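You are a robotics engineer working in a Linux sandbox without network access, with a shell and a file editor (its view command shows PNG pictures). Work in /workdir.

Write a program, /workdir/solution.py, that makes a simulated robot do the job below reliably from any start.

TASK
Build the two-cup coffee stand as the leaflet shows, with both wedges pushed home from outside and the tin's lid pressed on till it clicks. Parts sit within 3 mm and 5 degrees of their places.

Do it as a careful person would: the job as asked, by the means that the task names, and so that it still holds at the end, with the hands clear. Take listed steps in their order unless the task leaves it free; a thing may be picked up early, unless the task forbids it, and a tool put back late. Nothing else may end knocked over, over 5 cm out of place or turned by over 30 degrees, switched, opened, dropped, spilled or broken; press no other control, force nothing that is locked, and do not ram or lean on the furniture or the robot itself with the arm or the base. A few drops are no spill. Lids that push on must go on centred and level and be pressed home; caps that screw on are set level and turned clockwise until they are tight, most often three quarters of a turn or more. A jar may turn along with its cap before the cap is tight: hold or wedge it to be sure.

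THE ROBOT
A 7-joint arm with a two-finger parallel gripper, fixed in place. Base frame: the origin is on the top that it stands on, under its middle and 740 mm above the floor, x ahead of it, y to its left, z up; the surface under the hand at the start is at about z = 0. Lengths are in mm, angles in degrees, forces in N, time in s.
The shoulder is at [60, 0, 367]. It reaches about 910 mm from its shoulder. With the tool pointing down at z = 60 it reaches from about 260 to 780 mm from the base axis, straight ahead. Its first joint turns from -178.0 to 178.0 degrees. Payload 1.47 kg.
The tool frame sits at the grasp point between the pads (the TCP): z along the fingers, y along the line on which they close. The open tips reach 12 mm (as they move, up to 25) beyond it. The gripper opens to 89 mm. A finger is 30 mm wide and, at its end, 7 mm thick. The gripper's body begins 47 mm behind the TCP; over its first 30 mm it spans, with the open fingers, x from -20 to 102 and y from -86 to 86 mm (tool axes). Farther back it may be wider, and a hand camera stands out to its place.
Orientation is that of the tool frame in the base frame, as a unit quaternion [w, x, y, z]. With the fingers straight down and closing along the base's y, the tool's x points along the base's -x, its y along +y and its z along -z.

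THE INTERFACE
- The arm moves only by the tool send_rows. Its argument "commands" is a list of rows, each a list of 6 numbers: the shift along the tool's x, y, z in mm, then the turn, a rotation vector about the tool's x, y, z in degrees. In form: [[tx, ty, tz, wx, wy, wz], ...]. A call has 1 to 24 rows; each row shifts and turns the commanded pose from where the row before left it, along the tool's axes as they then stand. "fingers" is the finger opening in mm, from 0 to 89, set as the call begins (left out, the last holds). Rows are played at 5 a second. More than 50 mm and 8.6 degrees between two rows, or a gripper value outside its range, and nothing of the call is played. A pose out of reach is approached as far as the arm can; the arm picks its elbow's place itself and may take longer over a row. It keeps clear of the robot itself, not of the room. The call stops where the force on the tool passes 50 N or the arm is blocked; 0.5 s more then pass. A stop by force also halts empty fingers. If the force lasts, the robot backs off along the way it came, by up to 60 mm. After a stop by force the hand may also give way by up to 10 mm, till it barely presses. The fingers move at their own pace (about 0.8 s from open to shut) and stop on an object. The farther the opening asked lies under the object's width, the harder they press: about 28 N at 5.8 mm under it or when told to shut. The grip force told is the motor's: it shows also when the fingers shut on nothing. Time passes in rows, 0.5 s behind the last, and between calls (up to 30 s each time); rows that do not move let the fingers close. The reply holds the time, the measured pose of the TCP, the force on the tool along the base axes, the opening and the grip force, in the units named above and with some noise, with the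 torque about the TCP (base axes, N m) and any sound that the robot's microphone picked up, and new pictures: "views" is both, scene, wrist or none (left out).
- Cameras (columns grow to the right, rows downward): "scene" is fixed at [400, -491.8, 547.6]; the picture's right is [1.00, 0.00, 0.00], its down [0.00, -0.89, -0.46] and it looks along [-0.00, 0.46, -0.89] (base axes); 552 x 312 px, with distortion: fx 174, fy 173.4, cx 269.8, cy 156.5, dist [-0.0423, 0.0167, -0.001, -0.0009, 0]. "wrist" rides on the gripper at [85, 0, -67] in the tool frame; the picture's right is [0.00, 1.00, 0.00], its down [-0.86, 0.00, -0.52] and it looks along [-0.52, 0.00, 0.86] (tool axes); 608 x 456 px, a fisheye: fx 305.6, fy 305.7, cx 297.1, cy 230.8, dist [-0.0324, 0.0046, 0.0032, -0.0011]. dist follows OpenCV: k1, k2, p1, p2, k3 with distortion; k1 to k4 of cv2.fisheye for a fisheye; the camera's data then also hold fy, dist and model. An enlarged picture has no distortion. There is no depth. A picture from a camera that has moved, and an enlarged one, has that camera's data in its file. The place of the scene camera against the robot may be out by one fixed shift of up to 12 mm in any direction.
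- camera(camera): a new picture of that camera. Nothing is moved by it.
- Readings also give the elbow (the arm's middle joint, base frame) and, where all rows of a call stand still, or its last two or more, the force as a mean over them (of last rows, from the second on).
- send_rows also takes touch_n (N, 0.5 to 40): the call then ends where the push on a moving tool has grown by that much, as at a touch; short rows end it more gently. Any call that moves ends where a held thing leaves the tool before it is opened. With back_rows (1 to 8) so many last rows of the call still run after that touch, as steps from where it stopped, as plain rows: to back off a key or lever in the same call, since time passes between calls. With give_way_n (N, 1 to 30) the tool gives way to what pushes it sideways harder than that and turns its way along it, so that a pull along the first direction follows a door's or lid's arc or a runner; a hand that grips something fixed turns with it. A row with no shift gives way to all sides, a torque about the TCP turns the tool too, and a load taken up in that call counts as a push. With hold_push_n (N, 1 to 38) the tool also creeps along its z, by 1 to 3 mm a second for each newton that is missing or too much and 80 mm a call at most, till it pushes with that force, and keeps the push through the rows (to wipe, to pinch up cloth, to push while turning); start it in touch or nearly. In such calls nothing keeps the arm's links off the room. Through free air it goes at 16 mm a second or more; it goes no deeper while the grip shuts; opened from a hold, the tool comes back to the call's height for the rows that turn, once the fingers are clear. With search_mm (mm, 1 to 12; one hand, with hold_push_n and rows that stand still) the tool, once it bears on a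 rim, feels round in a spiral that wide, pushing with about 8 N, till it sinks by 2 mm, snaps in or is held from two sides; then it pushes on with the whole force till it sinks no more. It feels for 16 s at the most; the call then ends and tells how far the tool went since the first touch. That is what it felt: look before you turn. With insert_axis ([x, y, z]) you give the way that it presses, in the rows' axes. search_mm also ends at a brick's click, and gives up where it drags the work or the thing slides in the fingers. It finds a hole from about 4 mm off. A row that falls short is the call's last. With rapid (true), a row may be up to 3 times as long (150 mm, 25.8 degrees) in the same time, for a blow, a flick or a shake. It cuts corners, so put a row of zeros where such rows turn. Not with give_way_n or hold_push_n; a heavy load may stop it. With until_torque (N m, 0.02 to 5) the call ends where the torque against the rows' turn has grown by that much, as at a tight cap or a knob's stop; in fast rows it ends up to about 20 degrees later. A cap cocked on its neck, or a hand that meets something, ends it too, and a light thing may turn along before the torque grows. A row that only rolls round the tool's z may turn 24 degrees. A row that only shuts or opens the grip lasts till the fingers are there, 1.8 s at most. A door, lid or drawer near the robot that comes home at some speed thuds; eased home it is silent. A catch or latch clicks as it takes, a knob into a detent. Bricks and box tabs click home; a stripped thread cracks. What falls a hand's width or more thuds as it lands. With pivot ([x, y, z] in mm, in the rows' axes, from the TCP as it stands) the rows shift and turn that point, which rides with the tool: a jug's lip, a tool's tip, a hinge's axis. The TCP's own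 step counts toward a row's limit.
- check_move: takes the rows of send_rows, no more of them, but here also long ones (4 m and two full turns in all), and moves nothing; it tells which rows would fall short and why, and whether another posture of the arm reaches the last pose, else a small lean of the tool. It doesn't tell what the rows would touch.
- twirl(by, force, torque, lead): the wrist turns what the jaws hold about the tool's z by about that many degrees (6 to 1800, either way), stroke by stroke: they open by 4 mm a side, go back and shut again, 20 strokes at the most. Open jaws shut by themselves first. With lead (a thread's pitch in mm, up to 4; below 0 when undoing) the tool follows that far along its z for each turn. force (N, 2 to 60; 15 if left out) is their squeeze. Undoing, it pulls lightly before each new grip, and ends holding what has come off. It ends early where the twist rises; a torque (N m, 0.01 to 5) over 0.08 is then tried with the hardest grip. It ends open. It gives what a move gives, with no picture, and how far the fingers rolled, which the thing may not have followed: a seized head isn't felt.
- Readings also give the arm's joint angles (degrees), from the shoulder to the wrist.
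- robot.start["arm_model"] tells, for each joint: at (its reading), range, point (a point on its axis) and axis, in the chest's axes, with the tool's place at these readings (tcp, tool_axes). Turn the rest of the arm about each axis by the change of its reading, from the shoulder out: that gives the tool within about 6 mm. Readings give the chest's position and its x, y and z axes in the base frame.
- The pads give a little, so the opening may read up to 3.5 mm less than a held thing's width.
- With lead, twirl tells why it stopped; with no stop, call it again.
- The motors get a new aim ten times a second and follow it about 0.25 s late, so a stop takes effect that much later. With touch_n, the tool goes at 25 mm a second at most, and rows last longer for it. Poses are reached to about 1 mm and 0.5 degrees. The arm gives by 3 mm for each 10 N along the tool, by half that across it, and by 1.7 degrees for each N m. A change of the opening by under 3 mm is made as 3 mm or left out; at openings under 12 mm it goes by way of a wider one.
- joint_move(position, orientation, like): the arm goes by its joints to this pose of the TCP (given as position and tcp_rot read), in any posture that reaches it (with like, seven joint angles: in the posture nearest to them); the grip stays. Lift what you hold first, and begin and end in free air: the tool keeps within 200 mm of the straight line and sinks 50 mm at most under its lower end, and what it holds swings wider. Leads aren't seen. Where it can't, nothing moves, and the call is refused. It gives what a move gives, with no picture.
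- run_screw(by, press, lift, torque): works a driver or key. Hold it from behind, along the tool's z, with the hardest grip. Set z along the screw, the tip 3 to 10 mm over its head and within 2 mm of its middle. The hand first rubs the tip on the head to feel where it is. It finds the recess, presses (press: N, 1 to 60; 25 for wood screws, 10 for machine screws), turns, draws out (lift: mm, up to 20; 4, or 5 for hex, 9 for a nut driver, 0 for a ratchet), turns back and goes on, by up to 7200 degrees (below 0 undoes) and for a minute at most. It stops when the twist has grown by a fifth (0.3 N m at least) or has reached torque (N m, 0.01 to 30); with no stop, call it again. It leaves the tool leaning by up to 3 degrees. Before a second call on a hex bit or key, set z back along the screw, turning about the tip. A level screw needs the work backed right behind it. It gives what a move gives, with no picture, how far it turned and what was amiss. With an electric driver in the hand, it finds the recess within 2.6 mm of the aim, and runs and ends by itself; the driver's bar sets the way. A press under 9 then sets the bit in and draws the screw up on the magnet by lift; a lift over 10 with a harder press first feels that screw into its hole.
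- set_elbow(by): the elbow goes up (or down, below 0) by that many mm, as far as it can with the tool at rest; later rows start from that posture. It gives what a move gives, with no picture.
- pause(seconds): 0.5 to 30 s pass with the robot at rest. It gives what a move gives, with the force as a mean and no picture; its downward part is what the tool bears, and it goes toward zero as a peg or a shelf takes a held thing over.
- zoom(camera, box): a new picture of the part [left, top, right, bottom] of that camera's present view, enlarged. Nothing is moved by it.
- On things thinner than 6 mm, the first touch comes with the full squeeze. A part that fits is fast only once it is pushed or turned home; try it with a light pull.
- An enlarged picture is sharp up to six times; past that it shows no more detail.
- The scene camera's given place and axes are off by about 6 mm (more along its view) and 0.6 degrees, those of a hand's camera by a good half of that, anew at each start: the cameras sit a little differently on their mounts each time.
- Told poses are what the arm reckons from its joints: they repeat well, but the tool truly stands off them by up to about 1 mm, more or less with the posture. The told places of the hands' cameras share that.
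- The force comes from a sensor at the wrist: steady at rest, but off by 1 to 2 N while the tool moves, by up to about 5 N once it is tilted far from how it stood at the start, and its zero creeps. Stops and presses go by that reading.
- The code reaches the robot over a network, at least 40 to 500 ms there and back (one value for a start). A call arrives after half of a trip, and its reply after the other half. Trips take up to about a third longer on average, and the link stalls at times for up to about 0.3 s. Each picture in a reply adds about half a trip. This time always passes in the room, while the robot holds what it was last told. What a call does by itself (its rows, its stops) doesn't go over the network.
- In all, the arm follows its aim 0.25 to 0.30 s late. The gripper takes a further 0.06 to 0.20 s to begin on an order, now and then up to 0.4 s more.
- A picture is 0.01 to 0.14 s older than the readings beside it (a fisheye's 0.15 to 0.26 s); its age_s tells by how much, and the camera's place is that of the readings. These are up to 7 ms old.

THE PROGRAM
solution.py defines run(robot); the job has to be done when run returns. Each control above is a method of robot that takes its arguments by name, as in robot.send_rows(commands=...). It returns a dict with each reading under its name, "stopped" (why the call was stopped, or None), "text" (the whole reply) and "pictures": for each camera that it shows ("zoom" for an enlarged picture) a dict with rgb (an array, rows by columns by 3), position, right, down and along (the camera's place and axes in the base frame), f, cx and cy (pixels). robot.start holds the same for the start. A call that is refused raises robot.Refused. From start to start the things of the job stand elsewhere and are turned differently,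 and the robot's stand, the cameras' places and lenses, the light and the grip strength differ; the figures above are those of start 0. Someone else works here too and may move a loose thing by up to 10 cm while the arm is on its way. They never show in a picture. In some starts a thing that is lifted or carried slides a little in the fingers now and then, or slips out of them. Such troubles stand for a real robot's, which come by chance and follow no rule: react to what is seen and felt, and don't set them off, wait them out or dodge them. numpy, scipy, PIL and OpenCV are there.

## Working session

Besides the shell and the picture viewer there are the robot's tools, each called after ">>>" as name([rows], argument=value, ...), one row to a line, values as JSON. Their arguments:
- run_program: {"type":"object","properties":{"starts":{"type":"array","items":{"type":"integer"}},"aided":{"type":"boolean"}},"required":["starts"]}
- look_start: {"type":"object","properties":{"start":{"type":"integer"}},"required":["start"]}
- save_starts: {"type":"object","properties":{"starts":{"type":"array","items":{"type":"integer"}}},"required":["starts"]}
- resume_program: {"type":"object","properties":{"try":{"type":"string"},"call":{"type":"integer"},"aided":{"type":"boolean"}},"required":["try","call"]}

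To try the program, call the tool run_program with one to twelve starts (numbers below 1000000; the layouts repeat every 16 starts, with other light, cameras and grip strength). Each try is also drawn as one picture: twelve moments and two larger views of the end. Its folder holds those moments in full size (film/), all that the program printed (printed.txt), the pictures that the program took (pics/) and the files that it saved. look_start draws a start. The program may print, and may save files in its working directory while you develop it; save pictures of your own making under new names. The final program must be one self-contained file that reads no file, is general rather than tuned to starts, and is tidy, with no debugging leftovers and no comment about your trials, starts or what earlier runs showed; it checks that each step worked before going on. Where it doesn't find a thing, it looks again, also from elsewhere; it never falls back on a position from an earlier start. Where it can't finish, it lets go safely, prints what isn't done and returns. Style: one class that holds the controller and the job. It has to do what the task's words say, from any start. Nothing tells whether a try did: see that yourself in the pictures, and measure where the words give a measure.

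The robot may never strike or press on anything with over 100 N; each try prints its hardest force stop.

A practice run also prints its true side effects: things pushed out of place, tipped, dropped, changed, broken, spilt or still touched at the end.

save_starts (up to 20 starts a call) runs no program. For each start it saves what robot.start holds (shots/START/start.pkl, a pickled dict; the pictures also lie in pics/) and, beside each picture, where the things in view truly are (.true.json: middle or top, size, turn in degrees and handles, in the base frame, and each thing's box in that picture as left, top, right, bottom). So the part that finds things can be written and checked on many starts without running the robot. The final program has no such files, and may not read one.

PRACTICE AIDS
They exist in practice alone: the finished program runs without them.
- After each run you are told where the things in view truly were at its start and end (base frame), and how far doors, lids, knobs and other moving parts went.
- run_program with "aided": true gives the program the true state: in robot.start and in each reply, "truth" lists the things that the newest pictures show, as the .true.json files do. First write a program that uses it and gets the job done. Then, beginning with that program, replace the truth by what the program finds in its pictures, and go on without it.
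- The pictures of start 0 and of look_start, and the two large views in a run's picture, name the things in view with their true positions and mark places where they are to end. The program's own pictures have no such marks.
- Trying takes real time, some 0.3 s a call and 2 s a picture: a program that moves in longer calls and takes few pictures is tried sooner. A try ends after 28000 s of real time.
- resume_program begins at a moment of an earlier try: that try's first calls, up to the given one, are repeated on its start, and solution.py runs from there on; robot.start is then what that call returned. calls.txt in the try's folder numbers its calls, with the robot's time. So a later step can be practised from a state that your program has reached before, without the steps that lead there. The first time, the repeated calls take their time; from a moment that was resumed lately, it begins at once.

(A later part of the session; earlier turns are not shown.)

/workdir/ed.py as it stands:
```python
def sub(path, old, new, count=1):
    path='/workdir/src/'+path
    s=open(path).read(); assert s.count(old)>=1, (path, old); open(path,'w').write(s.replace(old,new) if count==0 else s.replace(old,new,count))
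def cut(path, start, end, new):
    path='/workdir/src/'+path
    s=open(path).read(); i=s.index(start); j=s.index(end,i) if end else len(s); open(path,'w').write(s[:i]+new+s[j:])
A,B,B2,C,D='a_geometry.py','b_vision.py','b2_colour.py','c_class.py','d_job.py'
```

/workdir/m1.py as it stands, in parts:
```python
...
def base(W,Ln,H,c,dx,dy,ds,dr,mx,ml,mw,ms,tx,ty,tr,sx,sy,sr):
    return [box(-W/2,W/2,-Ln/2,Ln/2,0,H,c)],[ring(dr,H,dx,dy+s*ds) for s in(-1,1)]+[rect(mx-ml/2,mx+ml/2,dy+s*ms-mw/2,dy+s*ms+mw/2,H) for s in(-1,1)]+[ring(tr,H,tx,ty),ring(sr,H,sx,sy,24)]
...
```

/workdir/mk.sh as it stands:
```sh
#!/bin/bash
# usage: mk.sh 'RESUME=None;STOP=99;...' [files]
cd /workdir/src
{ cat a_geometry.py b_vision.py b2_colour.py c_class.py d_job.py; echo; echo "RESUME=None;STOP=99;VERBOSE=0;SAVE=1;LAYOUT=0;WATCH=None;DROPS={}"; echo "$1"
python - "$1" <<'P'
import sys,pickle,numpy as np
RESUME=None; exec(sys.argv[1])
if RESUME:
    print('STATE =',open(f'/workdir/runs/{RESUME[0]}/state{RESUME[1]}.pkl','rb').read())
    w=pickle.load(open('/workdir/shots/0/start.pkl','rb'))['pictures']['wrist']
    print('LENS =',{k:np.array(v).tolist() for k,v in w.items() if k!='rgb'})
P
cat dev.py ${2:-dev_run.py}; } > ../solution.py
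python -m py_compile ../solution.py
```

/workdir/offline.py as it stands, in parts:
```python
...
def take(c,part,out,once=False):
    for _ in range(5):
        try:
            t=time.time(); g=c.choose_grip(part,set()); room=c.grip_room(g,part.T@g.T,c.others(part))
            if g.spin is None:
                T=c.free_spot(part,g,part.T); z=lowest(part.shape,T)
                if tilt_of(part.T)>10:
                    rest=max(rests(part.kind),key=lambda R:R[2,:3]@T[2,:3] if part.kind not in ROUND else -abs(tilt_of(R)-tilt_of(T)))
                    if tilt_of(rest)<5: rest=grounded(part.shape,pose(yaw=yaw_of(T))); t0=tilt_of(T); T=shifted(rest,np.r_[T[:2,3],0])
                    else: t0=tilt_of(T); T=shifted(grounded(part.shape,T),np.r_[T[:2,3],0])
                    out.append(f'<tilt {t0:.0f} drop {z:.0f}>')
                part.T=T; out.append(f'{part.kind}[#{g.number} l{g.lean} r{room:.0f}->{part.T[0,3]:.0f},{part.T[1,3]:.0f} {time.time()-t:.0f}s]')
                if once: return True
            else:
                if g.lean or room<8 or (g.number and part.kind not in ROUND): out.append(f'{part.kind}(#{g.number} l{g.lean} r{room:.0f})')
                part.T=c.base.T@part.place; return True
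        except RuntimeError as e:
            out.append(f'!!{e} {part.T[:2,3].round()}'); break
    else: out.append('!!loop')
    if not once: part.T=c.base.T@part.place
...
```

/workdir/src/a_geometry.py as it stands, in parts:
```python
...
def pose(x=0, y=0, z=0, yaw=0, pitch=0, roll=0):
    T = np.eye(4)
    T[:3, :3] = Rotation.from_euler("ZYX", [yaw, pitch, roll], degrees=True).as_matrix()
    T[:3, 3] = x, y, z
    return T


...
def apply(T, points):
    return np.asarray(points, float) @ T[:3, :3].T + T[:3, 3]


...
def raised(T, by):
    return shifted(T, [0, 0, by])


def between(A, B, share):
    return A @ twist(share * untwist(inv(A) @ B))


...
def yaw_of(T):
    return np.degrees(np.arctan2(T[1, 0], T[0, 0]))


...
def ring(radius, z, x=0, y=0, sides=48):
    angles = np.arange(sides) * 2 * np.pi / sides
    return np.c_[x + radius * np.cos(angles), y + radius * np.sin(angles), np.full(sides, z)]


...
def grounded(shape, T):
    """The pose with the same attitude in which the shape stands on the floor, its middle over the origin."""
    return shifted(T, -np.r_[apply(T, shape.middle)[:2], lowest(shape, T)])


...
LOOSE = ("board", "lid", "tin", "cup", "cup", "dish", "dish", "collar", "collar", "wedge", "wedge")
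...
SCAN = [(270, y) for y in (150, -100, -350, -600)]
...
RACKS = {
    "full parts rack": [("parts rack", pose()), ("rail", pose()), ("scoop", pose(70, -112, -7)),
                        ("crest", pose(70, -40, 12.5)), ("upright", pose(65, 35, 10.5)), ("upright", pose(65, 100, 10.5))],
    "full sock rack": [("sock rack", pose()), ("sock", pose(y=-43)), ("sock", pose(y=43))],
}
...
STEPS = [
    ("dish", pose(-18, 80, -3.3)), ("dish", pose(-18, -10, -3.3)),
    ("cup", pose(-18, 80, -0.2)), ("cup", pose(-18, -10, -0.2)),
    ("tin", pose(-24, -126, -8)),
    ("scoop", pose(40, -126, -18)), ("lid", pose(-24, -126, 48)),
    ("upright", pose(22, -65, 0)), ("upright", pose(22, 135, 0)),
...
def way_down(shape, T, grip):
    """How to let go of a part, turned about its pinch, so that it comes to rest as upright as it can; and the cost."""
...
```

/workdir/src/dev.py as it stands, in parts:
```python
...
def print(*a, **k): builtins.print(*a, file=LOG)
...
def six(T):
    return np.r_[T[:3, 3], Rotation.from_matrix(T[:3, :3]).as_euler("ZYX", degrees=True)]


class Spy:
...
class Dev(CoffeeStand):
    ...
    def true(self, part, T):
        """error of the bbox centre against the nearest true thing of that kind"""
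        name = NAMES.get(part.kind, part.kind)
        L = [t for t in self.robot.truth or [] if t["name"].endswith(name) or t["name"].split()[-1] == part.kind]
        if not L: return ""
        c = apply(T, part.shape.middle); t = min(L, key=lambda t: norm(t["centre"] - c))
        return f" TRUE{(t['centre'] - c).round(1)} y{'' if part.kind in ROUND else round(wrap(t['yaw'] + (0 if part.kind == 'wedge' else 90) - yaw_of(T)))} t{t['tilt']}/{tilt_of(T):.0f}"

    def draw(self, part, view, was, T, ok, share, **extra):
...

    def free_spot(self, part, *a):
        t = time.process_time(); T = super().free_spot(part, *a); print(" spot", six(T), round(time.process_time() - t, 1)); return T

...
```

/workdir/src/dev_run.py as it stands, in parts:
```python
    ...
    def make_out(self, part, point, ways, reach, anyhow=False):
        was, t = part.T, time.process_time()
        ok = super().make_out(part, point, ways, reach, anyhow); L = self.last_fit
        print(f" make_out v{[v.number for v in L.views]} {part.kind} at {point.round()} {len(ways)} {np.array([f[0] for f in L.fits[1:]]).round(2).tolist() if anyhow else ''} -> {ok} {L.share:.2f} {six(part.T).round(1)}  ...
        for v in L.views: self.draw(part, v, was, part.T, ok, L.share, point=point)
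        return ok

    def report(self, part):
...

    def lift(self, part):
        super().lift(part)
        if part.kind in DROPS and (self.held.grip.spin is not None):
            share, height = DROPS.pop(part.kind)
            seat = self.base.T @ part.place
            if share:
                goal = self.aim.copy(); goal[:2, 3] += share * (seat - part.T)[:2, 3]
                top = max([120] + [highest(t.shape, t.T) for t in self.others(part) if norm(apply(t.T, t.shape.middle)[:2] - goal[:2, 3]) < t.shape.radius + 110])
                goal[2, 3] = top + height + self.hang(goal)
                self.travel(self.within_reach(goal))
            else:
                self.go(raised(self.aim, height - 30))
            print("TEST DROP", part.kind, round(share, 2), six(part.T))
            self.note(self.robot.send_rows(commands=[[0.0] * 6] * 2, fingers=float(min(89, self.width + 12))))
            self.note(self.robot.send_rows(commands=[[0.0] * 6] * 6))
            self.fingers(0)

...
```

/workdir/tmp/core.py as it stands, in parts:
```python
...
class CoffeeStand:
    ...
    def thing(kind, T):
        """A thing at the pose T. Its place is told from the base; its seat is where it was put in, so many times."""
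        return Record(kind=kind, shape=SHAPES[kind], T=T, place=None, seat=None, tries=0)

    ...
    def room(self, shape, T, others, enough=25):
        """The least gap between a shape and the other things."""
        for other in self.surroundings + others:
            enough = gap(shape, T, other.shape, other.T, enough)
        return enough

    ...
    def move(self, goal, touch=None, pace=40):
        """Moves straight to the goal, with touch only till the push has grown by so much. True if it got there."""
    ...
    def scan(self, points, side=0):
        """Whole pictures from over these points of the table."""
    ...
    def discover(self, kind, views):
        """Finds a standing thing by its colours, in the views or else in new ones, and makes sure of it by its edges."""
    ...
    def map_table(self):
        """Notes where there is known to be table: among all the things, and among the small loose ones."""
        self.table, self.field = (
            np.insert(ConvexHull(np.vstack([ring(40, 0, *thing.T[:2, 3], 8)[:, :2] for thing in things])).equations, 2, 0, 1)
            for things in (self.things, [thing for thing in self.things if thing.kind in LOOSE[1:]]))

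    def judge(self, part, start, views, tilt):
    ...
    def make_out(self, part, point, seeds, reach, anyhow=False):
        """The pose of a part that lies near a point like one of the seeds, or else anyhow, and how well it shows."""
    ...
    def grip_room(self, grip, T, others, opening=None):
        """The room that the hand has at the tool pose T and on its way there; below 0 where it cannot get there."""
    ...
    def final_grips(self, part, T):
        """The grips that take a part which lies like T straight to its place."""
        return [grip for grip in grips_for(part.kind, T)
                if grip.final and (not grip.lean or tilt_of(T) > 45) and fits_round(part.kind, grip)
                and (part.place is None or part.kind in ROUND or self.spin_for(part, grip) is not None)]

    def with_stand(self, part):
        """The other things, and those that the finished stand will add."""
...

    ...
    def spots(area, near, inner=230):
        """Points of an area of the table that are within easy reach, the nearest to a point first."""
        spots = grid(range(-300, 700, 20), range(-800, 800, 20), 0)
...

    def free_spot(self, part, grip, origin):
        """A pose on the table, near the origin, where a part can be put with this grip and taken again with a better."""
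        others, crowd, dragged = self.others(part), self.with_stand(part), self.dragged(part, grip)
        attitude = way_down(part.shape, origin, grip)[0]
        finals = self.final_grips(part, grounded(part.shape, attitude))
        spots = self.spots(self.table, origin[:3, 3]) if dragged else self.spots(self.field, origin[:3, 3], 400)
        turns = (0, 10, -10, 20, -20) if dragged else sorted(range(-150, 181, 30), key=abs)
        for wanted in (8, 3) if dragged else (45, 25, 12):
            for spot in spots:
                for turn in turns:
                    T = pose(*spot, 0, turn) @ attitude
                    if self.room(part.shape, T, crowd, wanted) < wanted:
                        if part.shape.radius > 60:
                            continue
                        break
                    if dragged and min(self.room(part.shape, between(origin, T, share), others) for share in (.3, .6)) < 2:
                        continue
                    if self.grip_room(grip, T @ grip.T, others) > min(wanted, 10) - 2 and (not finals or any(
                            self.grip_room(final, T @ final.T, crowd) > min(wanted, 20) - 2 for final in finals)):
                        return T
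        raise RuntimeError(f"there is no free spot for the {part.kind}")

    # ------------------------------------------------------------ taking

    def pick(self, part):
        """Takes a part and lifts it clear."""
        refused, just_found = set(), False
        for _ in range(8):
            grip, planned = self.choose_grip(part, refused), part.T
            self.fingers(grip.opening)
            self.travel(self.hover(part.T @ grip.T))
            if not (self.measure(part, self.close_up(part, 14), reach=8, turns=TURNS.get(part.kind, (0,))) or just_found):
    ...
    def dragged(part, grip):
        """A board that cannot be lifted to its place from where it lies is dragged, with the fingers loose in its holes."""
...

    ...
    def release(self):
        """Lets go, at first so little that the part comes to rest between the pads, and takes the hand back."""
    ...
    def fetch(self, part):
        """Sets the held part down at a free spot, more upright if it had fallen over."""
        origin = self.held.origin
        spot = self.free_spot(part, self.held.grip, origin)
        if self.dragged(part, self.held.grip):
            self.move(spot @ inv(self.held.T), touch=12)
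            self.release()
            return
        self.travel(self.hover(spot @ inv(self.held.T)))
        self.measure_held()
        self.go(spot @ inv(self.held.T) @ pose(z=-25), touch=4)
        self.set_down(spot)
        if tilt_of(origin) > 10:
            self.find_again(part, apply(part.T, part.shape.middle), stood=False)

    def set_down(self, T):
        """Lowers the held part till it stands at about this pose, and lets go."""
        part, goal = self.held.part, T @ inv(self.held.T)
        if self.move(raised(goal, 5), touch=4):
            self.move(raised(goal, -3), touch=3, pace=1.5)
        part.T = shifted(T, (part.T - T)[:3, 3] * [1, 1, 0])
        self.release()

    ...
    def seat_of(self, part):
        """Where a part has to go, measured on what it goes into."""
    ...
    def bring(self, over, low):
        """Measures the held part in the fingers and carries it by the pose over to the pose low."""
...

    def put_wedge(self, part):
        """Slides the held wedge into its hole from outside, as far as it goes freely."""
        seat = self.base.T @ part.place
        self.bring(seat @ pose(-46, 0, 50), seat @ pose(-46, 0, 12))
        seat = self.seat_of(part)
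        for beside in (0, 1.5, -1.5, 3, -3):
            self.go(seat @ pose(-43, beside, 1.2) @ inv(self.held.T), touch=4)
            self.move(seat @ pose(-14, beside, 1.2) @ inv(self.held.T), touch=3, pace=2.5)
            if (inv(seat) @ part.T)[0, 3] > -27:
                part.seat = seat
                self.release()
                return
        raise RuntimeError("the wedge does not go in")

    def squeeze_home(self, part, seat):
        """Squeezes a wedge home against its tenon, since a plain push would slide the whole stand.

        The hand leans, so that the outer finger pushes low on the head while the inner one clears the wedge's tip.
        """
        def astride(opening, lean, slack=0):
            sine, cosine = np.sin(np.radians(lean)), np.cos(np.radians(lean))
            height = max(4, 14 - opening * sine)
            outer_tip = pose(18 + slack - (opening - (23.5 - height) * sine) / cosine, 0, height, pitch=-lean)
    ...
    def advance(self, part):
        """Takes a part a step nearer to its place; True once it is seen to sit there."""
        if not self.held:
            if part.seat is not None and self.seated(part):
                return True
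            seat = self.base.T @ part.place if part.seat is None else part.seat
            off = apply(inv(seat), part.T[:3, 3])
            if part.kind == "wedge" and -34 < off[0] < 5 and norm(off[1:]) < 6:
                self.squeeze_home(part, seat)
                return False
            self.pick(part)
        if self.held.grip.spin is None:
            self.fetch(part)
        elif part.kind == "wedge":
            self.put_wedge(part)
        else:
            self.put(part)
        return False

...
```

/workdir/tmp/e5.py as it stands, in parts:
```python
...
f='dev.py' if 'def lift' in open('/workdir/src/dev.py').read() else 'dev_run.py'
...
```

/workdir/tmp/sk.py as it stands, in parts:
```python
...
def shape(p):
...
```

```bash
cd /workdir && cat > tmp/e3.py <<'E'
from ed import *
cut(D,'    def free_spot(self','    # ------------------------------------------------------------ taking','''    def free_spot(self, part, grip, origin):
        """A pose on the table, near the origin, where a part can be put with this grip and taken again with a better."""
        others, crowd = self.others(part), self.with_stand(part)
        attitude = way_down(part.shape, origin, grip)[0]
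        finals = self.final_grips(part, grounded(part.shape, attitude))
        for wanted in (45, 25, 12):
            for spot in self.spots(self.field, origin[:3, 3], 400):
                for turn in sorted(range(-150, 181, 30), key=abs):
                    T = pose(*spot, 0, turn) @ attitude
                    if self.room(part.shape, T, crowd, wanted) < wanted:
                        if part.shape.radius > 60:
                            continue
                        break
                    if self.grip_room(grip, T @ grip.T, others) > min(wanted, 10) - 2 and (not finals or any(
                            self.grip_room(final, T @ final.T, crowd) > min(wanted, 20) - 2 for final in finals)):
                        return T
        raise RuntimeError(f"there is no free spot for the {part.kind}")

    def drag_spot(self, part, grip, origin):
        """A pose on the table to which a part can be dragged with this grip, and where a better grip has room."""
        others, finals = self.others(part), self.final_grips(part, origin)
        for turn, wanted in ((0, 8), (0, 3), (10, 3), (-10, 3), (20, 3), (-20, 3)):
            for spot in self.spots(self.table, origin[:3, 3], 248)[:40]:
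                T = pose(*spot, 0, yaw_of(origin) + turn)
                if (all(self.room(part.shape, between(origin, T, share), others) > share * wanted for share in (1, 0.6, 0.3))
                        and self.grip_room(grip, T @ grip.T, others) > 2
                        and any(self.grip_room(final, T @ final.T, others) > wanted for final in finals)):
                    return T
        raise RuntimeError(f"there is no free spot for the {part.kind}")

''')
sub(D,'''        origin = self.held.origin
        spot = self.free_spot(part, self.held.grip, origin)
        if self.dragged(part, self.held.grip):
            self.move(spot @ inv(self.held.T), touch=12)
            self.release()
            return
        self.travel''','''        origin = self.held.origin
        spot = self.free_spot(part, self.held.grip, origin)
        self.travel''')
sub(D,'''    def set_down(self, T):''','''    def drag(self, part):
        """Drags the held part over the table, with the finger tips well clear of that."""
        spot = self.drag_spot(part, self.held.grip, self.held.origin)
        self.move(raised(self.aim, 3))
        for _ in range(4):
            if self.move(raised(spot @ inv(self.held.T), 4), touch=12, pace=10):
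                break
        part.T = pose(*part.T[:2, 3], 0, yaw_of(part.T))
        self.release()

    def set_down(self, T):''')
sub(D,'''        if self.held.grip.spin is None:
            self.fetch(part)
        elif part.kind == "wedge":''','''        if self.dragged(part, self.held.grip):
            self.drag(part)
        elif self.held.grip.spin is None:
            self.fetch(part)
        elif part.kind == "wedge":''')
sub(C,'''        self.table, self.field = (
            np.insert(ConvexHull(np.vstack([ring(40, 0, *thing.T[:2, 3], 8)[:, :2] for thing in things])).equations, 2, 0, 1)
            for things in (self.things, [thing for thing in self.things if thing.kind in LOOSE[1:]]))
''','''        small = [ring(40, 0, *thing.T[:2, 3], 8) for thing in self.things if thing.kind in LOOSE[1:]]
        every = small + [apply(thing.T, thing.shape.corners) for thing in self.things]
        self.table, self.field = (np.insert(ConvexHull(np.vstack(points)[:, :2]).equations, 2, 0, 1) for points in (every, small))
''')
cut(D,'    def put_wedge(self','    def squeeze_home','''    def put_wedge(self, part):
        """Slides the held wedge into its hole from outside, as far as it goes freely.

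        The uprights sway under the push, so a short way is checked against where the hole then is.
        """
        seat, holder = self.base.T @ part.place, self.holder(part.kind, part.place)
        self.bring(seat @ pose(-46, 0, 50), seat @ pose(-46, 0, 12))
        seat, stood, height = self.seat_of(part), holder.T, 1.2
        for beside in (0, 1.5, -1.5, 3, -3):
            if not self.move(seat @ pose(-43, beside, height) @ inv(self.held.T), touch=4, pace=4):
                height = min(5, (inv(seat) @ part.T)[2, 3] + 1)
            self.move(seat @ pose(-14, beside, height) @ inv(self.held.T), touch=3, pace=2.5)
            entered = (inv(seat) @ part.T)[0, 3] > -27 or (inv(self.seat_of(part)) @ part.T)[0, 3] > -32
            holder.T = stood
            if entered:
                part.seat = seat
                self.release()
                return
            self.move(seat @ pose(-43, beside, height) @ inv(self.held.T), touch=8)
        raise RuntimeError("the wedge does not go in")

''')
sub('dev.py','''        ok = super().make_out(part, point, ways, reach, anyhow); L = self.last_fit
        print(f" make_out v{[v.number for v in L.views]} {part.kind} at {point.round()} {len(ways)} {np.array([f[0] for f in L.fits[1:]]).round(2).tolist() if anyhow else ''} -> {ok} {L.share:.2f} {six(part.T).round(1)} {self.true(part, part.T)} cpu {time.process_time() - t:.0f}")
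        for v in L.views: self.draw(part, v, was, part.T, ok, L.share, point=point)
        return ok
''','''        score, T = r = super().make_out(part, point, ways, reach, anyhow); L = self.last_fit
        T = was if T is None else T
        print(f" make_out v{[v.number for v in L.views]} {part.kind} at {point.round()} {len(ways)} -> {score:.2f} {six(T).round(1)} {self.true(part, T)} cpu {time.process_time() - t:.0f}")
        for v in L.views: self.draw(part, v, was, T, score > 0.5, score, point=point)
        return r

    def drag_spot(self, part, *a):
        t = time.process_time(); T = super().drag_spot(part, *a); print(" drag spot", six(T), round(time.process_time() - t, 1)); return T
''')
E
python tmp/e3.py
cat > src/dev_x5.py <<'E'


class Board(Dev):
    def drag(self, part):
        global VERBOSE
        VERBOSE = 1; super().drag(part); VERBOSE = 0

    def build(self):
        views = self.scan(SCAN)
        self.things.append(self.discover("base", views))
        for name, held in RACKS.items():
            rack = self.discover(name, views)
            self.things += [self.thing(kind, rack.T @ place) for kind, place in held]
        self.surroundings.append(self.thing("leaflet and wall", self.things[1].T))
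        self.clutter = 120
        for kind in ("board", "wedge", "wedge", "lid"):
            self.things.append(self.discover(kind, views))
        self.map_table()
        part = [t for t in self.things if t.kind == "board"][0]; part.place = STEPS[10][1]
        for _ in range(5):
            self.pick(part)
            if self.held.grip.spin is not None: break
            self.drag(part)
        self.set_down(self.held.origin)


def run(robot):
    d = Board(Spy(robot))
    try: d.build()
    except Exception as e:
        print(traceback.format_exc()); builtins.print("FAILED", repr(e)[:150])
E
python - <<'E'
import re
s=open('/workdir/offline.py').read()
s=s.replace("T=c.free_spot(part,g,part.T); z=","T=(c.drag_spot if c.dragged(part,g) else c.free_spot)(part,g,part.T); z=")
open('/workdir/offline.py','w').write(s)
E
./mk.sh 'SAVE=0' dev_x5.py && timeout 550 python offline.py
```

```text
0 wedge[#486 l30 r3->117,-530 1s] wedge[#0 l0 r12->181,-410 0s] board[#2 l25 r25->260,160 0s] collar[#215 l-38 r19->300,-560 5s] sock(#1 l-12 r7) 10s
1 wedge[#480 l22 r16->119,-550 1s] wedge[#0 l0 r23->197,-410 2s] board[#2 l25 r19->260,160 0s] sock(#1 l-12 r7) 6s
2 wedge[#24 l38 r10->174,-411 0s] wedge[#0 l0 r17->239,-510 0s] board[#2 l25 r21->280,120 0s] collar[#157 l-12 r25->200,-600 1s] collar[#79 l-12 r25->160,-600 1s] sock(#1 l-12 r7) 6s
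3 wedge[#24 l38 r8->176,-391 0s] wedge[#0 l0 r18->215,-509 0s] board[#2 l25 r25->260,160 0s] collar[#105 l-12 r25->200,-600 0s] collar[#293 l-38 r9->300,-560 4s] sock(#1 l-12 r7) 10s
4 wedge[#24 l38 r10->282,-490 0s] wedge[#39 l0 r4->163,-410 1s] board[#2 l25 r25->280,120 0s] collar[#159 l-22 r15->260,-580 1s] collar[#157 l-12 r25->200,-600 1s] sock(#1 l-12 r7) 8s
5 wedge[#213 l30 r14->294,-392 0s] wedge[#78 l0 r13->220,-490 0s] board[#2 l25 r24->240,180 0s] sock(#2 l12 r11) 5s
6 wedge[#6 l12 r2->280,-490 1s] board[#2 l25 r25->260,160 0s] collar[#157 l-12 r9->260,-580 1s] collar[#157 l-12 r25->200,-600 1s] sock(#1 l-12 r7) 7s
7 wedge[#468 l0 r17->280,-490 0s] wedge[#0 l0 r18->120,-410 1s] board[#2 l25 r25->260,160 0s] collar[#107 l-22 r25->260,-580 1s] sock(#1 l-12 r7) 6s
8 wedge[#213 l30 r18->176,-391 0s] wedge[#0 l0 r15->238,-510 0s] collar[#287 l-12 r16->260,-580 1s] collar[#157 l-12 r25->200,-600 1s] sock(#1 l-12 r7) 7s
9 wedge[#51 l22 r8->265,-491 0s] board[#2 l25 r25->240,180 0s] board(#0 l0 r6) collar[#159 l-22 r15->260,-580 1s] collar[#105 l-12 r25->200,-600 1s] sock(#1 l-12 r7) 6s
10 wedge[#480 l22 r11->121,-390 0s] wedge[#0 l0 r17->277,-510 0s] board[#2 l25 r25->260,160 0s] collar[#291 l-30 r15->260,-580 4s] collar[#53 l-12 r25->180,-600 1s] sock(#1 l-12 r7) 10s
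11 wedge[#12 l22 r11->132,-394 0s] wedge[#0 l0 r15->260,-510 0s] board[#2 l25 r25->260,160 0s] collar[#157 l-12 r25->260,-580 1s] sock(#1 l-12 r7) 6s
12 wedge[#486 l30 r9->124,-391 0s] wedge[#39 l0 r18->83,-510 0s] board[#2 l25 r25->260,160 0s] collar[#157 l-12 r25->200,-600 1s] sock(#1 l-12 r7) 6s
13 wedge[#486 l30 r10->190,-399 3s] board[#2 l25 r25->260,160 0s] wedge(#39 l0 r25) collar[#79 l-12 r25->200,-600 1s] sock(#1 l-12 r7) 8s
14 wedge[#24 l38 r6->180,-390 0s] wedge[#51 l22 r13->211,-505 0s] board[#2 l25 r25->260,160 0s] collar[#105 l-12 r25->180,-600 1s] collar[#159 l-22 r12->260,-580 1s] sock(#1 l-12 r7) 7s
15 wedge[#207 l22 r11->179,-390 1s] wedge[#0 l0 r13->199,-510 0s] board[#2 l25 r22->260,160 0s] collar[#157 l-12 r25->180,-600 1s] sock(#1 l-12 r7) 6sTraceback (most recent call last):
  File "/workdir/tmp/e3.py", line 89, in <module>
    sub('dev.py','''        ok = super().make_out(part, point, ways, reach, anyhow); L = self.last_fit
    ~~~^^^^^^^^^^^^^^^^^^^^^^^^^^^^^^^^^^^^^^^^^^^^^^^^^^^^^^^^^^^^^^^^^^^^^^^^^^^^^^^^^^^^^^^^^^^^^^^
            print(f" make_out v{[v.number for v in L.views]} {part.kind} at {point.round()} {len(ways)} {np.array([f[0] for f in L.fits[1:]]).round(2).tolist() if anyhow else ''} -> {ok} {L.share:.2f} {six(part.T).round(1)} {self.true(part, part.T)} cpu {time.process_time() - t:.0f}")
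            ^^^^^^^^^^^^^^^^^^^^^^^^^^^^^^^^^^^^^^^^^^^^^^^^^^^^^^^^^^^^^^^^^^^^^^^^^^^^^^^^^^^^^^^^^^^^^^^^^^^^^^^^^^^^^^^^^^^^^^^^^^^^^^^^^^^^^^^^^^^^^^^^^^^^^^^^^^^^^^^^^^^^^^^^^^^^^^^^^^^^^^^^^^^^^^^^^^^^^^^^^^^^^^^^^^^^^^^^^^^^^^^^^^^^^^^^^^^^^^^^^^^^^^^^^^^^^^^^^^^^^^^^^^^^^^^^^
    ...<9 lines>...
            t = time.process_time(); T = super().drag_spot(part, *a); print(" drag spot", six(T), round(time.process_time() - t, 1)); return T
            ^^^^^^^^^^^^^^^^^^^^^^^^^^^^^^^^^^^^^^^^^^^^^^^^^^^^^^^^^^^^^^^^^^^^^^^^^^^^^^^^^^^^^^^^^^^^^^^^^^^^^^^^^^^^^^^^^^^^^^^^^^^^^^^^^^
    ''')
    ^^^^
  File "/workdir/ed.py", line 3, in sub
    s=open(path).read(); assert s.count(old)>=1, (path, old); open(path,'w').write(s.replace(old,new) if count==0 else s.replace(old,new,count))
                                ^^^^^^^^^^^^^^^
AssertionError: ('/workdir/src/dev.py', '        ok = super().make_out(part, point, ways, reach, anyhow); L = self.last_fit\n        print(f" make_out v{[v.number for v in L.views]} {part.kind} at {point.round()} {len(ways)} {np.array([f[0] for f in L.fits[1:]]).round(2).tolist() if anyhow else \'\'} -> {ok} {L.share:.2f} {six(part.T).round(1)} {self.true(part, part.T)} cpu {time.process_time() - t:.0f}")\n        for v in L.views: self.draw(part, v, was, part.T, ok, L.share, point=point)\n        return ok\n')
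```

```bash
cd /workdir && grep -n "def make_out" src/dev*.py && python - <<'E'
import re
s=open('/workdir/tmp/e3.py').read()
i=s.index("sub('dev.py'")
exec("from ed import *\n"+s[i:].replace("sub('dev.py'","sub('dev_run.py'"))
E
python - <<'E'
s=open('/workdir/src/dev_run.py').read()
i=s.index("    def build(self):")
print(s[:200])
E
```

```text
src/dev_run.py:5:    def make_out(self, part, point, ways, reach, anyhow=False):

    def find_again(self, part, near, stood=True):
        print("FIND AGAIN", part.kind, six(part.T), "near", near); super().find_again(part, near, stood); print("FOUND", six(part.T))

    def make_o
```

```bash
cd /workdir && python - <<'E'
s=open('/workdir/src/dev_run.py').read()
i=s.index("\n    def lift(self")
open('/workdir/src/dev.py','a').write(s[:i]); open('/workdir/src/dev_run.py','w').write(s[i:])
E
./mk.sh 'SAVE=0' dev_x5.py
```

```text
(no output)
```

>>> run_program(starts=[32,34,38,39,37,41], aided=true)

```text
start 32: the program ran to its end; ended at 189 s after 117 calls; force stops 0; side effects: none; picture: runs/040_start32/film.png
truly, at the start (base frame, mm): drip dish middle [319.0, -499.0, 8.0], turned -92.0 degrees; enamel cup middle [89.0, -437.0, 29.0], turned -98.0 degrees; stand upright middle [440.0, 195.0, 116.0], turned -90.0 degrees; locking wedge middle [166.0, -117.0, 12.0], turned -71.0 degrees; brass collar middle [174.0, -677.0, 11.0], turned -53.0 degrees; flannel coffee sock middle [433.0, -542.0, 72.0], turned -90.0 degrees; drip dish middle [320.0, -595.0, 8.0], turned -90.0 degrees; enamel cup middle [221.0, -531.0, 29.0], turned -107.0 degrees; stand upright middle [440.0, 130.0, 116.0], turned -90.0 degrees; locking wedge middle [204.0, -253.0, 12.0], turned 97.0 degrees; brass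 collar middle [359.0, -718.0, 11.0], turned -63.0 degrees; flannel coffee sock middle [433.0, -628.0, 72.0], turned -90.0 degrees; name rail middle [375.0, 95.0, 36.0], turned -90.0 degrees; stand top board middle [226.0, 75.0, 7.0], turned -103.0 degrees; painted crest middle [445.0, 55.0, 42.0], turned -90.0 degrees; wooden coffee scoop middle [448.0, -17.0, 62.0], turned -90.0 degrees
truly, at the end (base frame, mm): drip dish middle [319.0, -499.0, 8.0], turned -92.0 degrees; enamel cup middle [89.0, -437.0, 29.0], turned -98.0 degrees; stand upright middle [440.0, 195.0, 116.0], turned -90.0 degrees; locking wedge middle [166.0, -117.0, 12.0], turned -71.0 degrees; brass collar middle [174.0, -677.0, 11.0], turned -53.0 degrees; flannel coffee sock middle [433.0, -542.0, 72.0], turned -90.0 degrees; drip dish middle [320.0, -595.0, 8.0], turned -90.0 degrees; enamel cup middle [221.0, -531.0, 29.0], turned -107.0 degrees; stand upright middle [440.0, 130.0, 116.0], turned -90.0 degrees; locking wedge middle [204.0, -253.0, 12.0], turned 97.0 degrees; brass collar middle [359.0, -718.0, 11.0], turned -63.0 degrees; name rail middle [375.0, 95.0, 36.0], turned -90.0 degrees; stand top board middle [252.0, 168.0, 7.0], turned -111.0 degrees; painted crest middle [445.0, 55.0, 42.0], turned -90.0 degrees; wooden coffee scoop middle [448.0, -17.0, 62.0], turned -90.0 degrees; small coffee tin middle [189.0, -415.0, 31.0], turned -79.0 degrees

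start 34: the program ran to its end; ended at 170 s after 109 calls; force stops 0; side effects: none; picture: runs/040_start34/film.png
truly, at the start (base frame, mm): drip dish middle [293.0, -504.0, 8.0], turned -81.0 degrees; enamel cup middle [82.0, -439.0, 29.0], turned -86.0 degrees; stand upright middle [440.0, 195.0, 116.0], turned -90.0 degrees; locking wedge middle [88.0, -182.0, 12.0], turned -57.0 degrees; brass collar middle [157.0, -723.0, 11.0], turned -81.0 degrees; flannel coffee sock middle [433.0, -542.0, 72.0], turned -90.0 degrees; drip dish middle [300.0, -629.0, 8.0], turned -81.0 degrees; enamel cup middle [141.0, -593.0, 29.0], turned -113.0 degrees; stand upright middle [440.0, 130.0, 116.0], turned -90.0 degrees; locking wedge middle [200.0, -306.0, 12.0], turned 86.0 degrees; brass collar middle [270.0, -722.0, 11.0], turned -87.0 degrees; flannel coffee sock middle [433.0, -628.0, 72.0], turned -90.0 degrees; name rail middle [375.0, 95.0, 36.0], turned -90.0 degrees; stand top board middle [206.0, 70.0, 7.0], turned -92.0 degrees; painted crest middle [445.0, 55.0, 42.0], turned -90.0 degrees; wooden coffee scoop middle [448.0, -17.0, 62.0], turned -90.0 degrees
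truly, at the end (base frame, mm): drip dish middle [293.0, -504.0, 8.0], turned -81.0 degrees; enamel cup middle [82.0, -439.0, 29.0], turned -86.0 degrees; stand upright middle [440.0, 195.0, 116.0], turned -90.0 degrees; locking wedge middle [88.0, -182.0, 12.0], turned -57.0 degrees; brass collar middle [157.0, -723.0, 11.0], turned -81.0 degrees; flannel coffee sock middle [433.0, -542.0, 72.0], turned -90.0 degrees; drip dish middle [300.0, -629.0, 8.0], turned -81.0 degrees; enamel cup middle [141.0, -593.0, 29.0], turned -113.0 degrees; stand upright middle [440.0, 130.0, 116.0], turned -90.0 degrees; locking wedge middle [200.0, -306.0, 12.0], turned 86.0 degrees; brass collar middle [270.0, -722.0, 11.0], turned -87.0 degrees; flannel coffee sock middle [433.0, -628.0, 72.0], turned -90.0 degrees; name rail middle [375.0, 95.0, 36.0], turned -90.0 degrees; stand top board middle [246.0, 173.0, 7.0], turned -95.0 degrees; painted crest middle [445.0, 55.0, 42.0], turned -90.0 degrees; wooden coffee scoop middle [448.0, -17.0, 62.0], turned -90.0 degrees

start 38: the program ran to its end; ended at 159 s after 101 calls; force stops 0; side effects: none; picture: runs/040_start38/film.png
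truly, at the start (base frame, mm): drip dish middle [288.0, -476.0, 8.0], turned -95.0 degrees; enamel cup middle [179.0, -472.0, 29.0], turned -117.0 degrees; stand upright middle [440.0, 195.0, 116.0], turned -90.0 degrees; locking wedge middle [212.0, -118.0, 12.0], turned -92.0 degrees; brass collar middle [221.0, -719.0, 11.0], turned -117.0 degrees; flannel coffee sock middle [433.0, -542.0, 72.0], turned -90.0 degrees; drip dish middle [266.0, -607.0, 8.0], turned -76.0 degrees; enamel cup middle [163.0, -602.0, 29.0], turned -73.0 degrees; stand upright middle [440.0, 130.0, 116.0], turned -90.0 degrees; locking wedge middle [136.0, -248.0, 12.0], turned 98.0 degrees; brass collar middle [311.0, -712.0, 11.0], turned -81.0 degrees; flannel coffee sock middle [433.0, -628.0, 72.0], turned -90.0 degrees; name rail middle [375.0, 95.0, 36.0], turned -90.0 degrees; stand top board middle [217.0, 67.0, 7.0], turned -84.0 degrees; painted crest middle [445.0, 55.0, 42.0], turned -90.0 degrees; wooden coffee scoop middle [448.0, -17.0, 62.0], turned -90.0 degrees
truly, at the end (base frame, mm): drip dish middle [288.0, -476.0, 8.0], turned -95.0 degrees; enamel cup middle [179.0, -472.0, 29.0], turned -117.0 degrees; stand upright middle [440.0, 195.0, 116.0], turned -90.0 degrees; locking wedge middle [212.0, -118.0, 12.0], turned -92.0 degrees; brass collar middle [221.0, -719.0, 11.0], turned -117.0 degrees; flannel coffee sock middle [433.0, -542.0, 72.0], turned -90.0 degrees; drip dish middle [266.0, -607.0, 8.0], turned -76.0 degrees; enamel cup middle [163.0, -602.0, 29.0], turned -73.0 degrees; stand upright middle [440.0, 130.0, 116.0], turned -90.0 degrees; locking wedge middle [136.0, -248.0, 12.0], turned 98.0 degrees; brass collar middle [311.0, -712.0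, 11.0], turned -81.0 degrees; flannel coffee sock middle [433.0, -628.0, 72.0], turned -90.0 degrees; name rail middle [375.0, 95.0, 36.0], turned -90.0 degrees; stand top board middle [245.0, 175.0, 7.0], turned -87.0 degrees; painted crest middle [445.0, 55.0, 42.0], turned -90.0 degrees; wooden coffee scoop middle [448.0, -17.0, 62.0], turned -90.0 degrees

start 39: the program ran to its end; ended at 199 s after 118 calls; force stops 0; side effects: none; picture: runs/040_start39/film.png
truly, at the start (base frame, mm): drip dish middle [317.0, -505.0, 8.0], turned -87.0 degrees; enamel cup middle [171.0, -470.0, 29.0], turned -78.0 degrees; stand upright middle [440.0, 195.0, 116.0], turned -90.0 degrees; locking wedge middle [158.0, -212.0, 12.0], turned -89.0 degrees; brass collar middle [226.0, -627.0, 11.0], turned -115.0 degrees; flannel coffee sock middle [433.0, -542.0, 72.0], turned -90.0 degrees; drip dish middle [322.0, -629.0, 8.0], turned -82.0 degrees; enamel cup middle [122.0, -613.0, 29.0], turned -84.0 degrees; stand upright middle [440.0, 130.0, 116.0], turned -90.0 degrees; locking wedge middle [188.0, -171.0, 12.0], turned 90.0 degrees; brass collar middle [309.0, -738.0, 11.0], turned -63.0 degrees; flannel coffee sock middle [433.0, -628.0, 72.0], turned -90.0 degrees; name rail middle [375.0, 95.0, 36.0], turned -90.0 degrees; stand top board middle [220.0, 80.0, 7.0], turned -107.0 degrees; painted crest middle [445.0, 55.0, 42.0], turned -90.0 degrees; wooden coffee scoop middle [448.0, -17.0, 62.0], turned -90.0 degrees
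truly, at the end (base frame, mm): drip dish middle [317.0, -505.0, 8.0], turned -87.0 degrees; enamel cup middle [171.0, -470.0, 29.0], turned -78.0 degrees; stand upright middle [440.0, 195.0, 116.0], turned -90.0 degrees; locking wedge middle [158.0, -212.0, 12.0], turned -89.0 degrees; brass collar middle [226.0, -627.0, 11.0], turned -115.0 degrees; flannel coffee sock middle [433.0, -542.0, 72.0], turned -90.0 degrees; drip dish middle [322.0, -629.0, 8.0], turned -82.0 degrees; enamel cup middle [122.0, -613.0, 29.0], turned -84.0 degrees; stand upright middle [440.0, 130.0, 116.0], turned -90.0 degrees; locking wedge middle [188.0, -171.0, 12.0], turned 90.0 degrees; brass collar middle [309.0, -738.0, 11.0], turned -63.0 degrees; flannel coffee sock middle [433.0, -628.0, 72.0], turned -90.0 degrees; name rail middle [375.0, 95.0, 36.0], turned -90.0 degrees; stand top board middle [252.0, 167.0, 7.0], turned -115.0 degrees; painted crest middle [445.0, 55.0, 42.0], turned -90.0 degrees; wooden coffee scoop middle [448.0, -17.0, 62.0], turned -90.0 degrees

start 37: the program ran to its end; ended at 151 s after 99 calls; force stops 0; side effects: none; picture: runs/040_start37/film.png
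truly, at the start (base frame, mm): drip dish middle [314.0, -381.0, 8.0], turned -102.0 degrees; enamel cup middle [172.0, -382.0, 29.0], turned -75.0 degrees; stand upright middle [440.0, 295.0, 116.0], turned -90.0 degrees; locking wedge middle [181.0, -31.0, 12.0], turned -86.0 degrees; brass collar middle [229.0, -626.0, 11.0], turned -103.0 degrees; flannel coffee sock middle [433.0, -442.0, 72.0], turned -90.0 degrees; drip dish middle [279.0, -478.0, 8.0], turned -88.0 degrees; enamel cup middle [129.0, -475.0, 29.0], turned -102.0 degrees; stand upright middle [440.0, 230.0, 116.0], turned -90.0 degrees; locking wedge middle [219.0, -174.0, 12.0], turned 89.0 degrees; brass collar middle [330.0, -613.0, 11.0], turned -111.0 degrees; flannel coffee sock middle [433.0, -528.0, 72.0], turned -90.0 degrees; name rail middle [375.0, 195.0, 36.0], turned -90.0 degrees; stand top board middle [217.0, 198.0, 7.0], turned -115.0 degrees; painted crest middle [445.0, 155.0, 42.0], turned -90.0 degrees; wooden coffee scoop middle [448.0, 83.0, 62.0], turned -90.0 degrees
truly, at the end (base frame, mm): drip dish middle [314.0, -381.0, 8.0], turned -102.0 degrees; enamel cup middle [172.0, -382.0, 29.0], turned -75.0 degrees; stand upright middle [440.0, 295.0, 116.0], turned -90.0 degrees; locking wedge middle [181.0, -31.0, 12.0], turned -86.0 degrees; brass collar middle [229.0, -626.0, 11.0], turned -103.0 degrees; flannel coffee sock middle [433.0, -442.0, 72.0], turned -90.0 degrees; drip dish middle [279.0, -478.0, 8.0], turned -88.0 degrees; enamel cup middle [129.0, -475.0, 29.0], turned -102.0 degrees; stand upright middle [440.0, 230.0, 116.0], turned -90.0 degrees; locking wedge middle [219.0, -174.0, 12.0], turned 89.0 degrees; brass collar middle [330.0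, -613.0, 11.0], turned -111.0 degrees; flannel coffee sock middle [433.0, -528.0, 72.0], turned -90.0 degrees; name rail middle [375.0, 195.0, 36.0], turned -90.0 degrees; stand top board middle [234.0, 182.0, 7.0], turned -117.0 degrees; painted crest middle [445.0, 155.0, 42.0], turned -90.0 degrees; wooden coffee scoop middle [448.0, 83.0, 62.0], turned -90.0 degrees

start 41: the program ran to its end; ended at 129 s after 90 calls; force stops 0; side effects: none; picture: runs/040_start41/film.png
truly, at the start (base frame, mm): drip dish middle [327.0, -492.0, 8.0], turned -86.0 degrees; enamel cup middle [109.0, -482.0, 29.0], turned -58.0 degrees; stand upright middle [440.0, 195.0, 116.0], turned -90.0 degrees; locking wedge middle [197.0, -127.0, 12.0], turned -120.0 degrees; brass collar middle [214.0, -732.0, 11.0], turned -74.0 degrees; flannel coffee sock middle [433.0, -542.0, 72.0], turned -90.0 degrees; drip dish middle [302.0, -595.0, 8.0], turned -59.0 degrees; enamel cup middle [161.0, -575.0, 29.0], turned -85.0 degrees; stand upright middle [440.0, 130.0, 116.0], turned -90.0 degrees; locking wedge middle [188.0, -285.0, 12.0], turned 89.0 degrees; brass collar middle [321.0, -719.0, 11.0], turned -97.0 degrees; flannel coffee sock middle [433.0, -628.0, 72.0], turned -90.0 degrees; name rail middle [375.0, 95.0, 36.0], turned -90.0 degrees; stand top board middle [220.0, 111.0, 7.0], turned -72.0 degrees; painted crest middle [445.0, 55.0, 42.0], turned -90.0 degrees; wooden coffee scoop middle [448.0, -17.0, 62.0], turned -90.0 degrees
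truly, at the end (base frame, mm): drip dish middle [327.0, -492.0, 8.0], turned -86.0 degrees; enamel cup middle [109.0, -482.0, 29.0], turned -58.0 degrees; stand upright middle [440.0, 195.0, 116.0], turned -90.0 degrees; locking wedge middle [197.0, -127.0, 12.0], turned -120.0 degrees; brass collar middle [214.0, -732.0, 11.0], turned -74.0 degrees; flannel coffee sock middle [433.0, -542.0, 72.0], turned -90.0 degrees; drip dish middle [302.0, -595.0, 8.0], turned -59.0 degrees; enamel cup middle [161.0, -575.0, 29.0], turned -85.0 degrees; stand upright middle [440.0, 130.0, 116.0], turned -90.0 degrees; locking wedge middle [188.0, -285.0, 12.0], turned 89.0 degrees; brass collar middle [321.0, -719.0, 11.0], turned -97.0 degrees; flannel coffee sock middle [433.0, -628.0, 72.0], turned -90.0 degrees; name rail middle [375.0, 95.0, 36.0], turned -90.0 degrees; stand top board middle [171.0, 78.0, 7.0], turned -70.0 degrees; painted crest middle [445.0, 55.0, 42.0], turned -90.0 degrees; wooden coffee scoop middle [448.0, -17.0, 62.0], turned -90.0 degrees
FAILED RuntimeError('the hand has no room to take the board')
```

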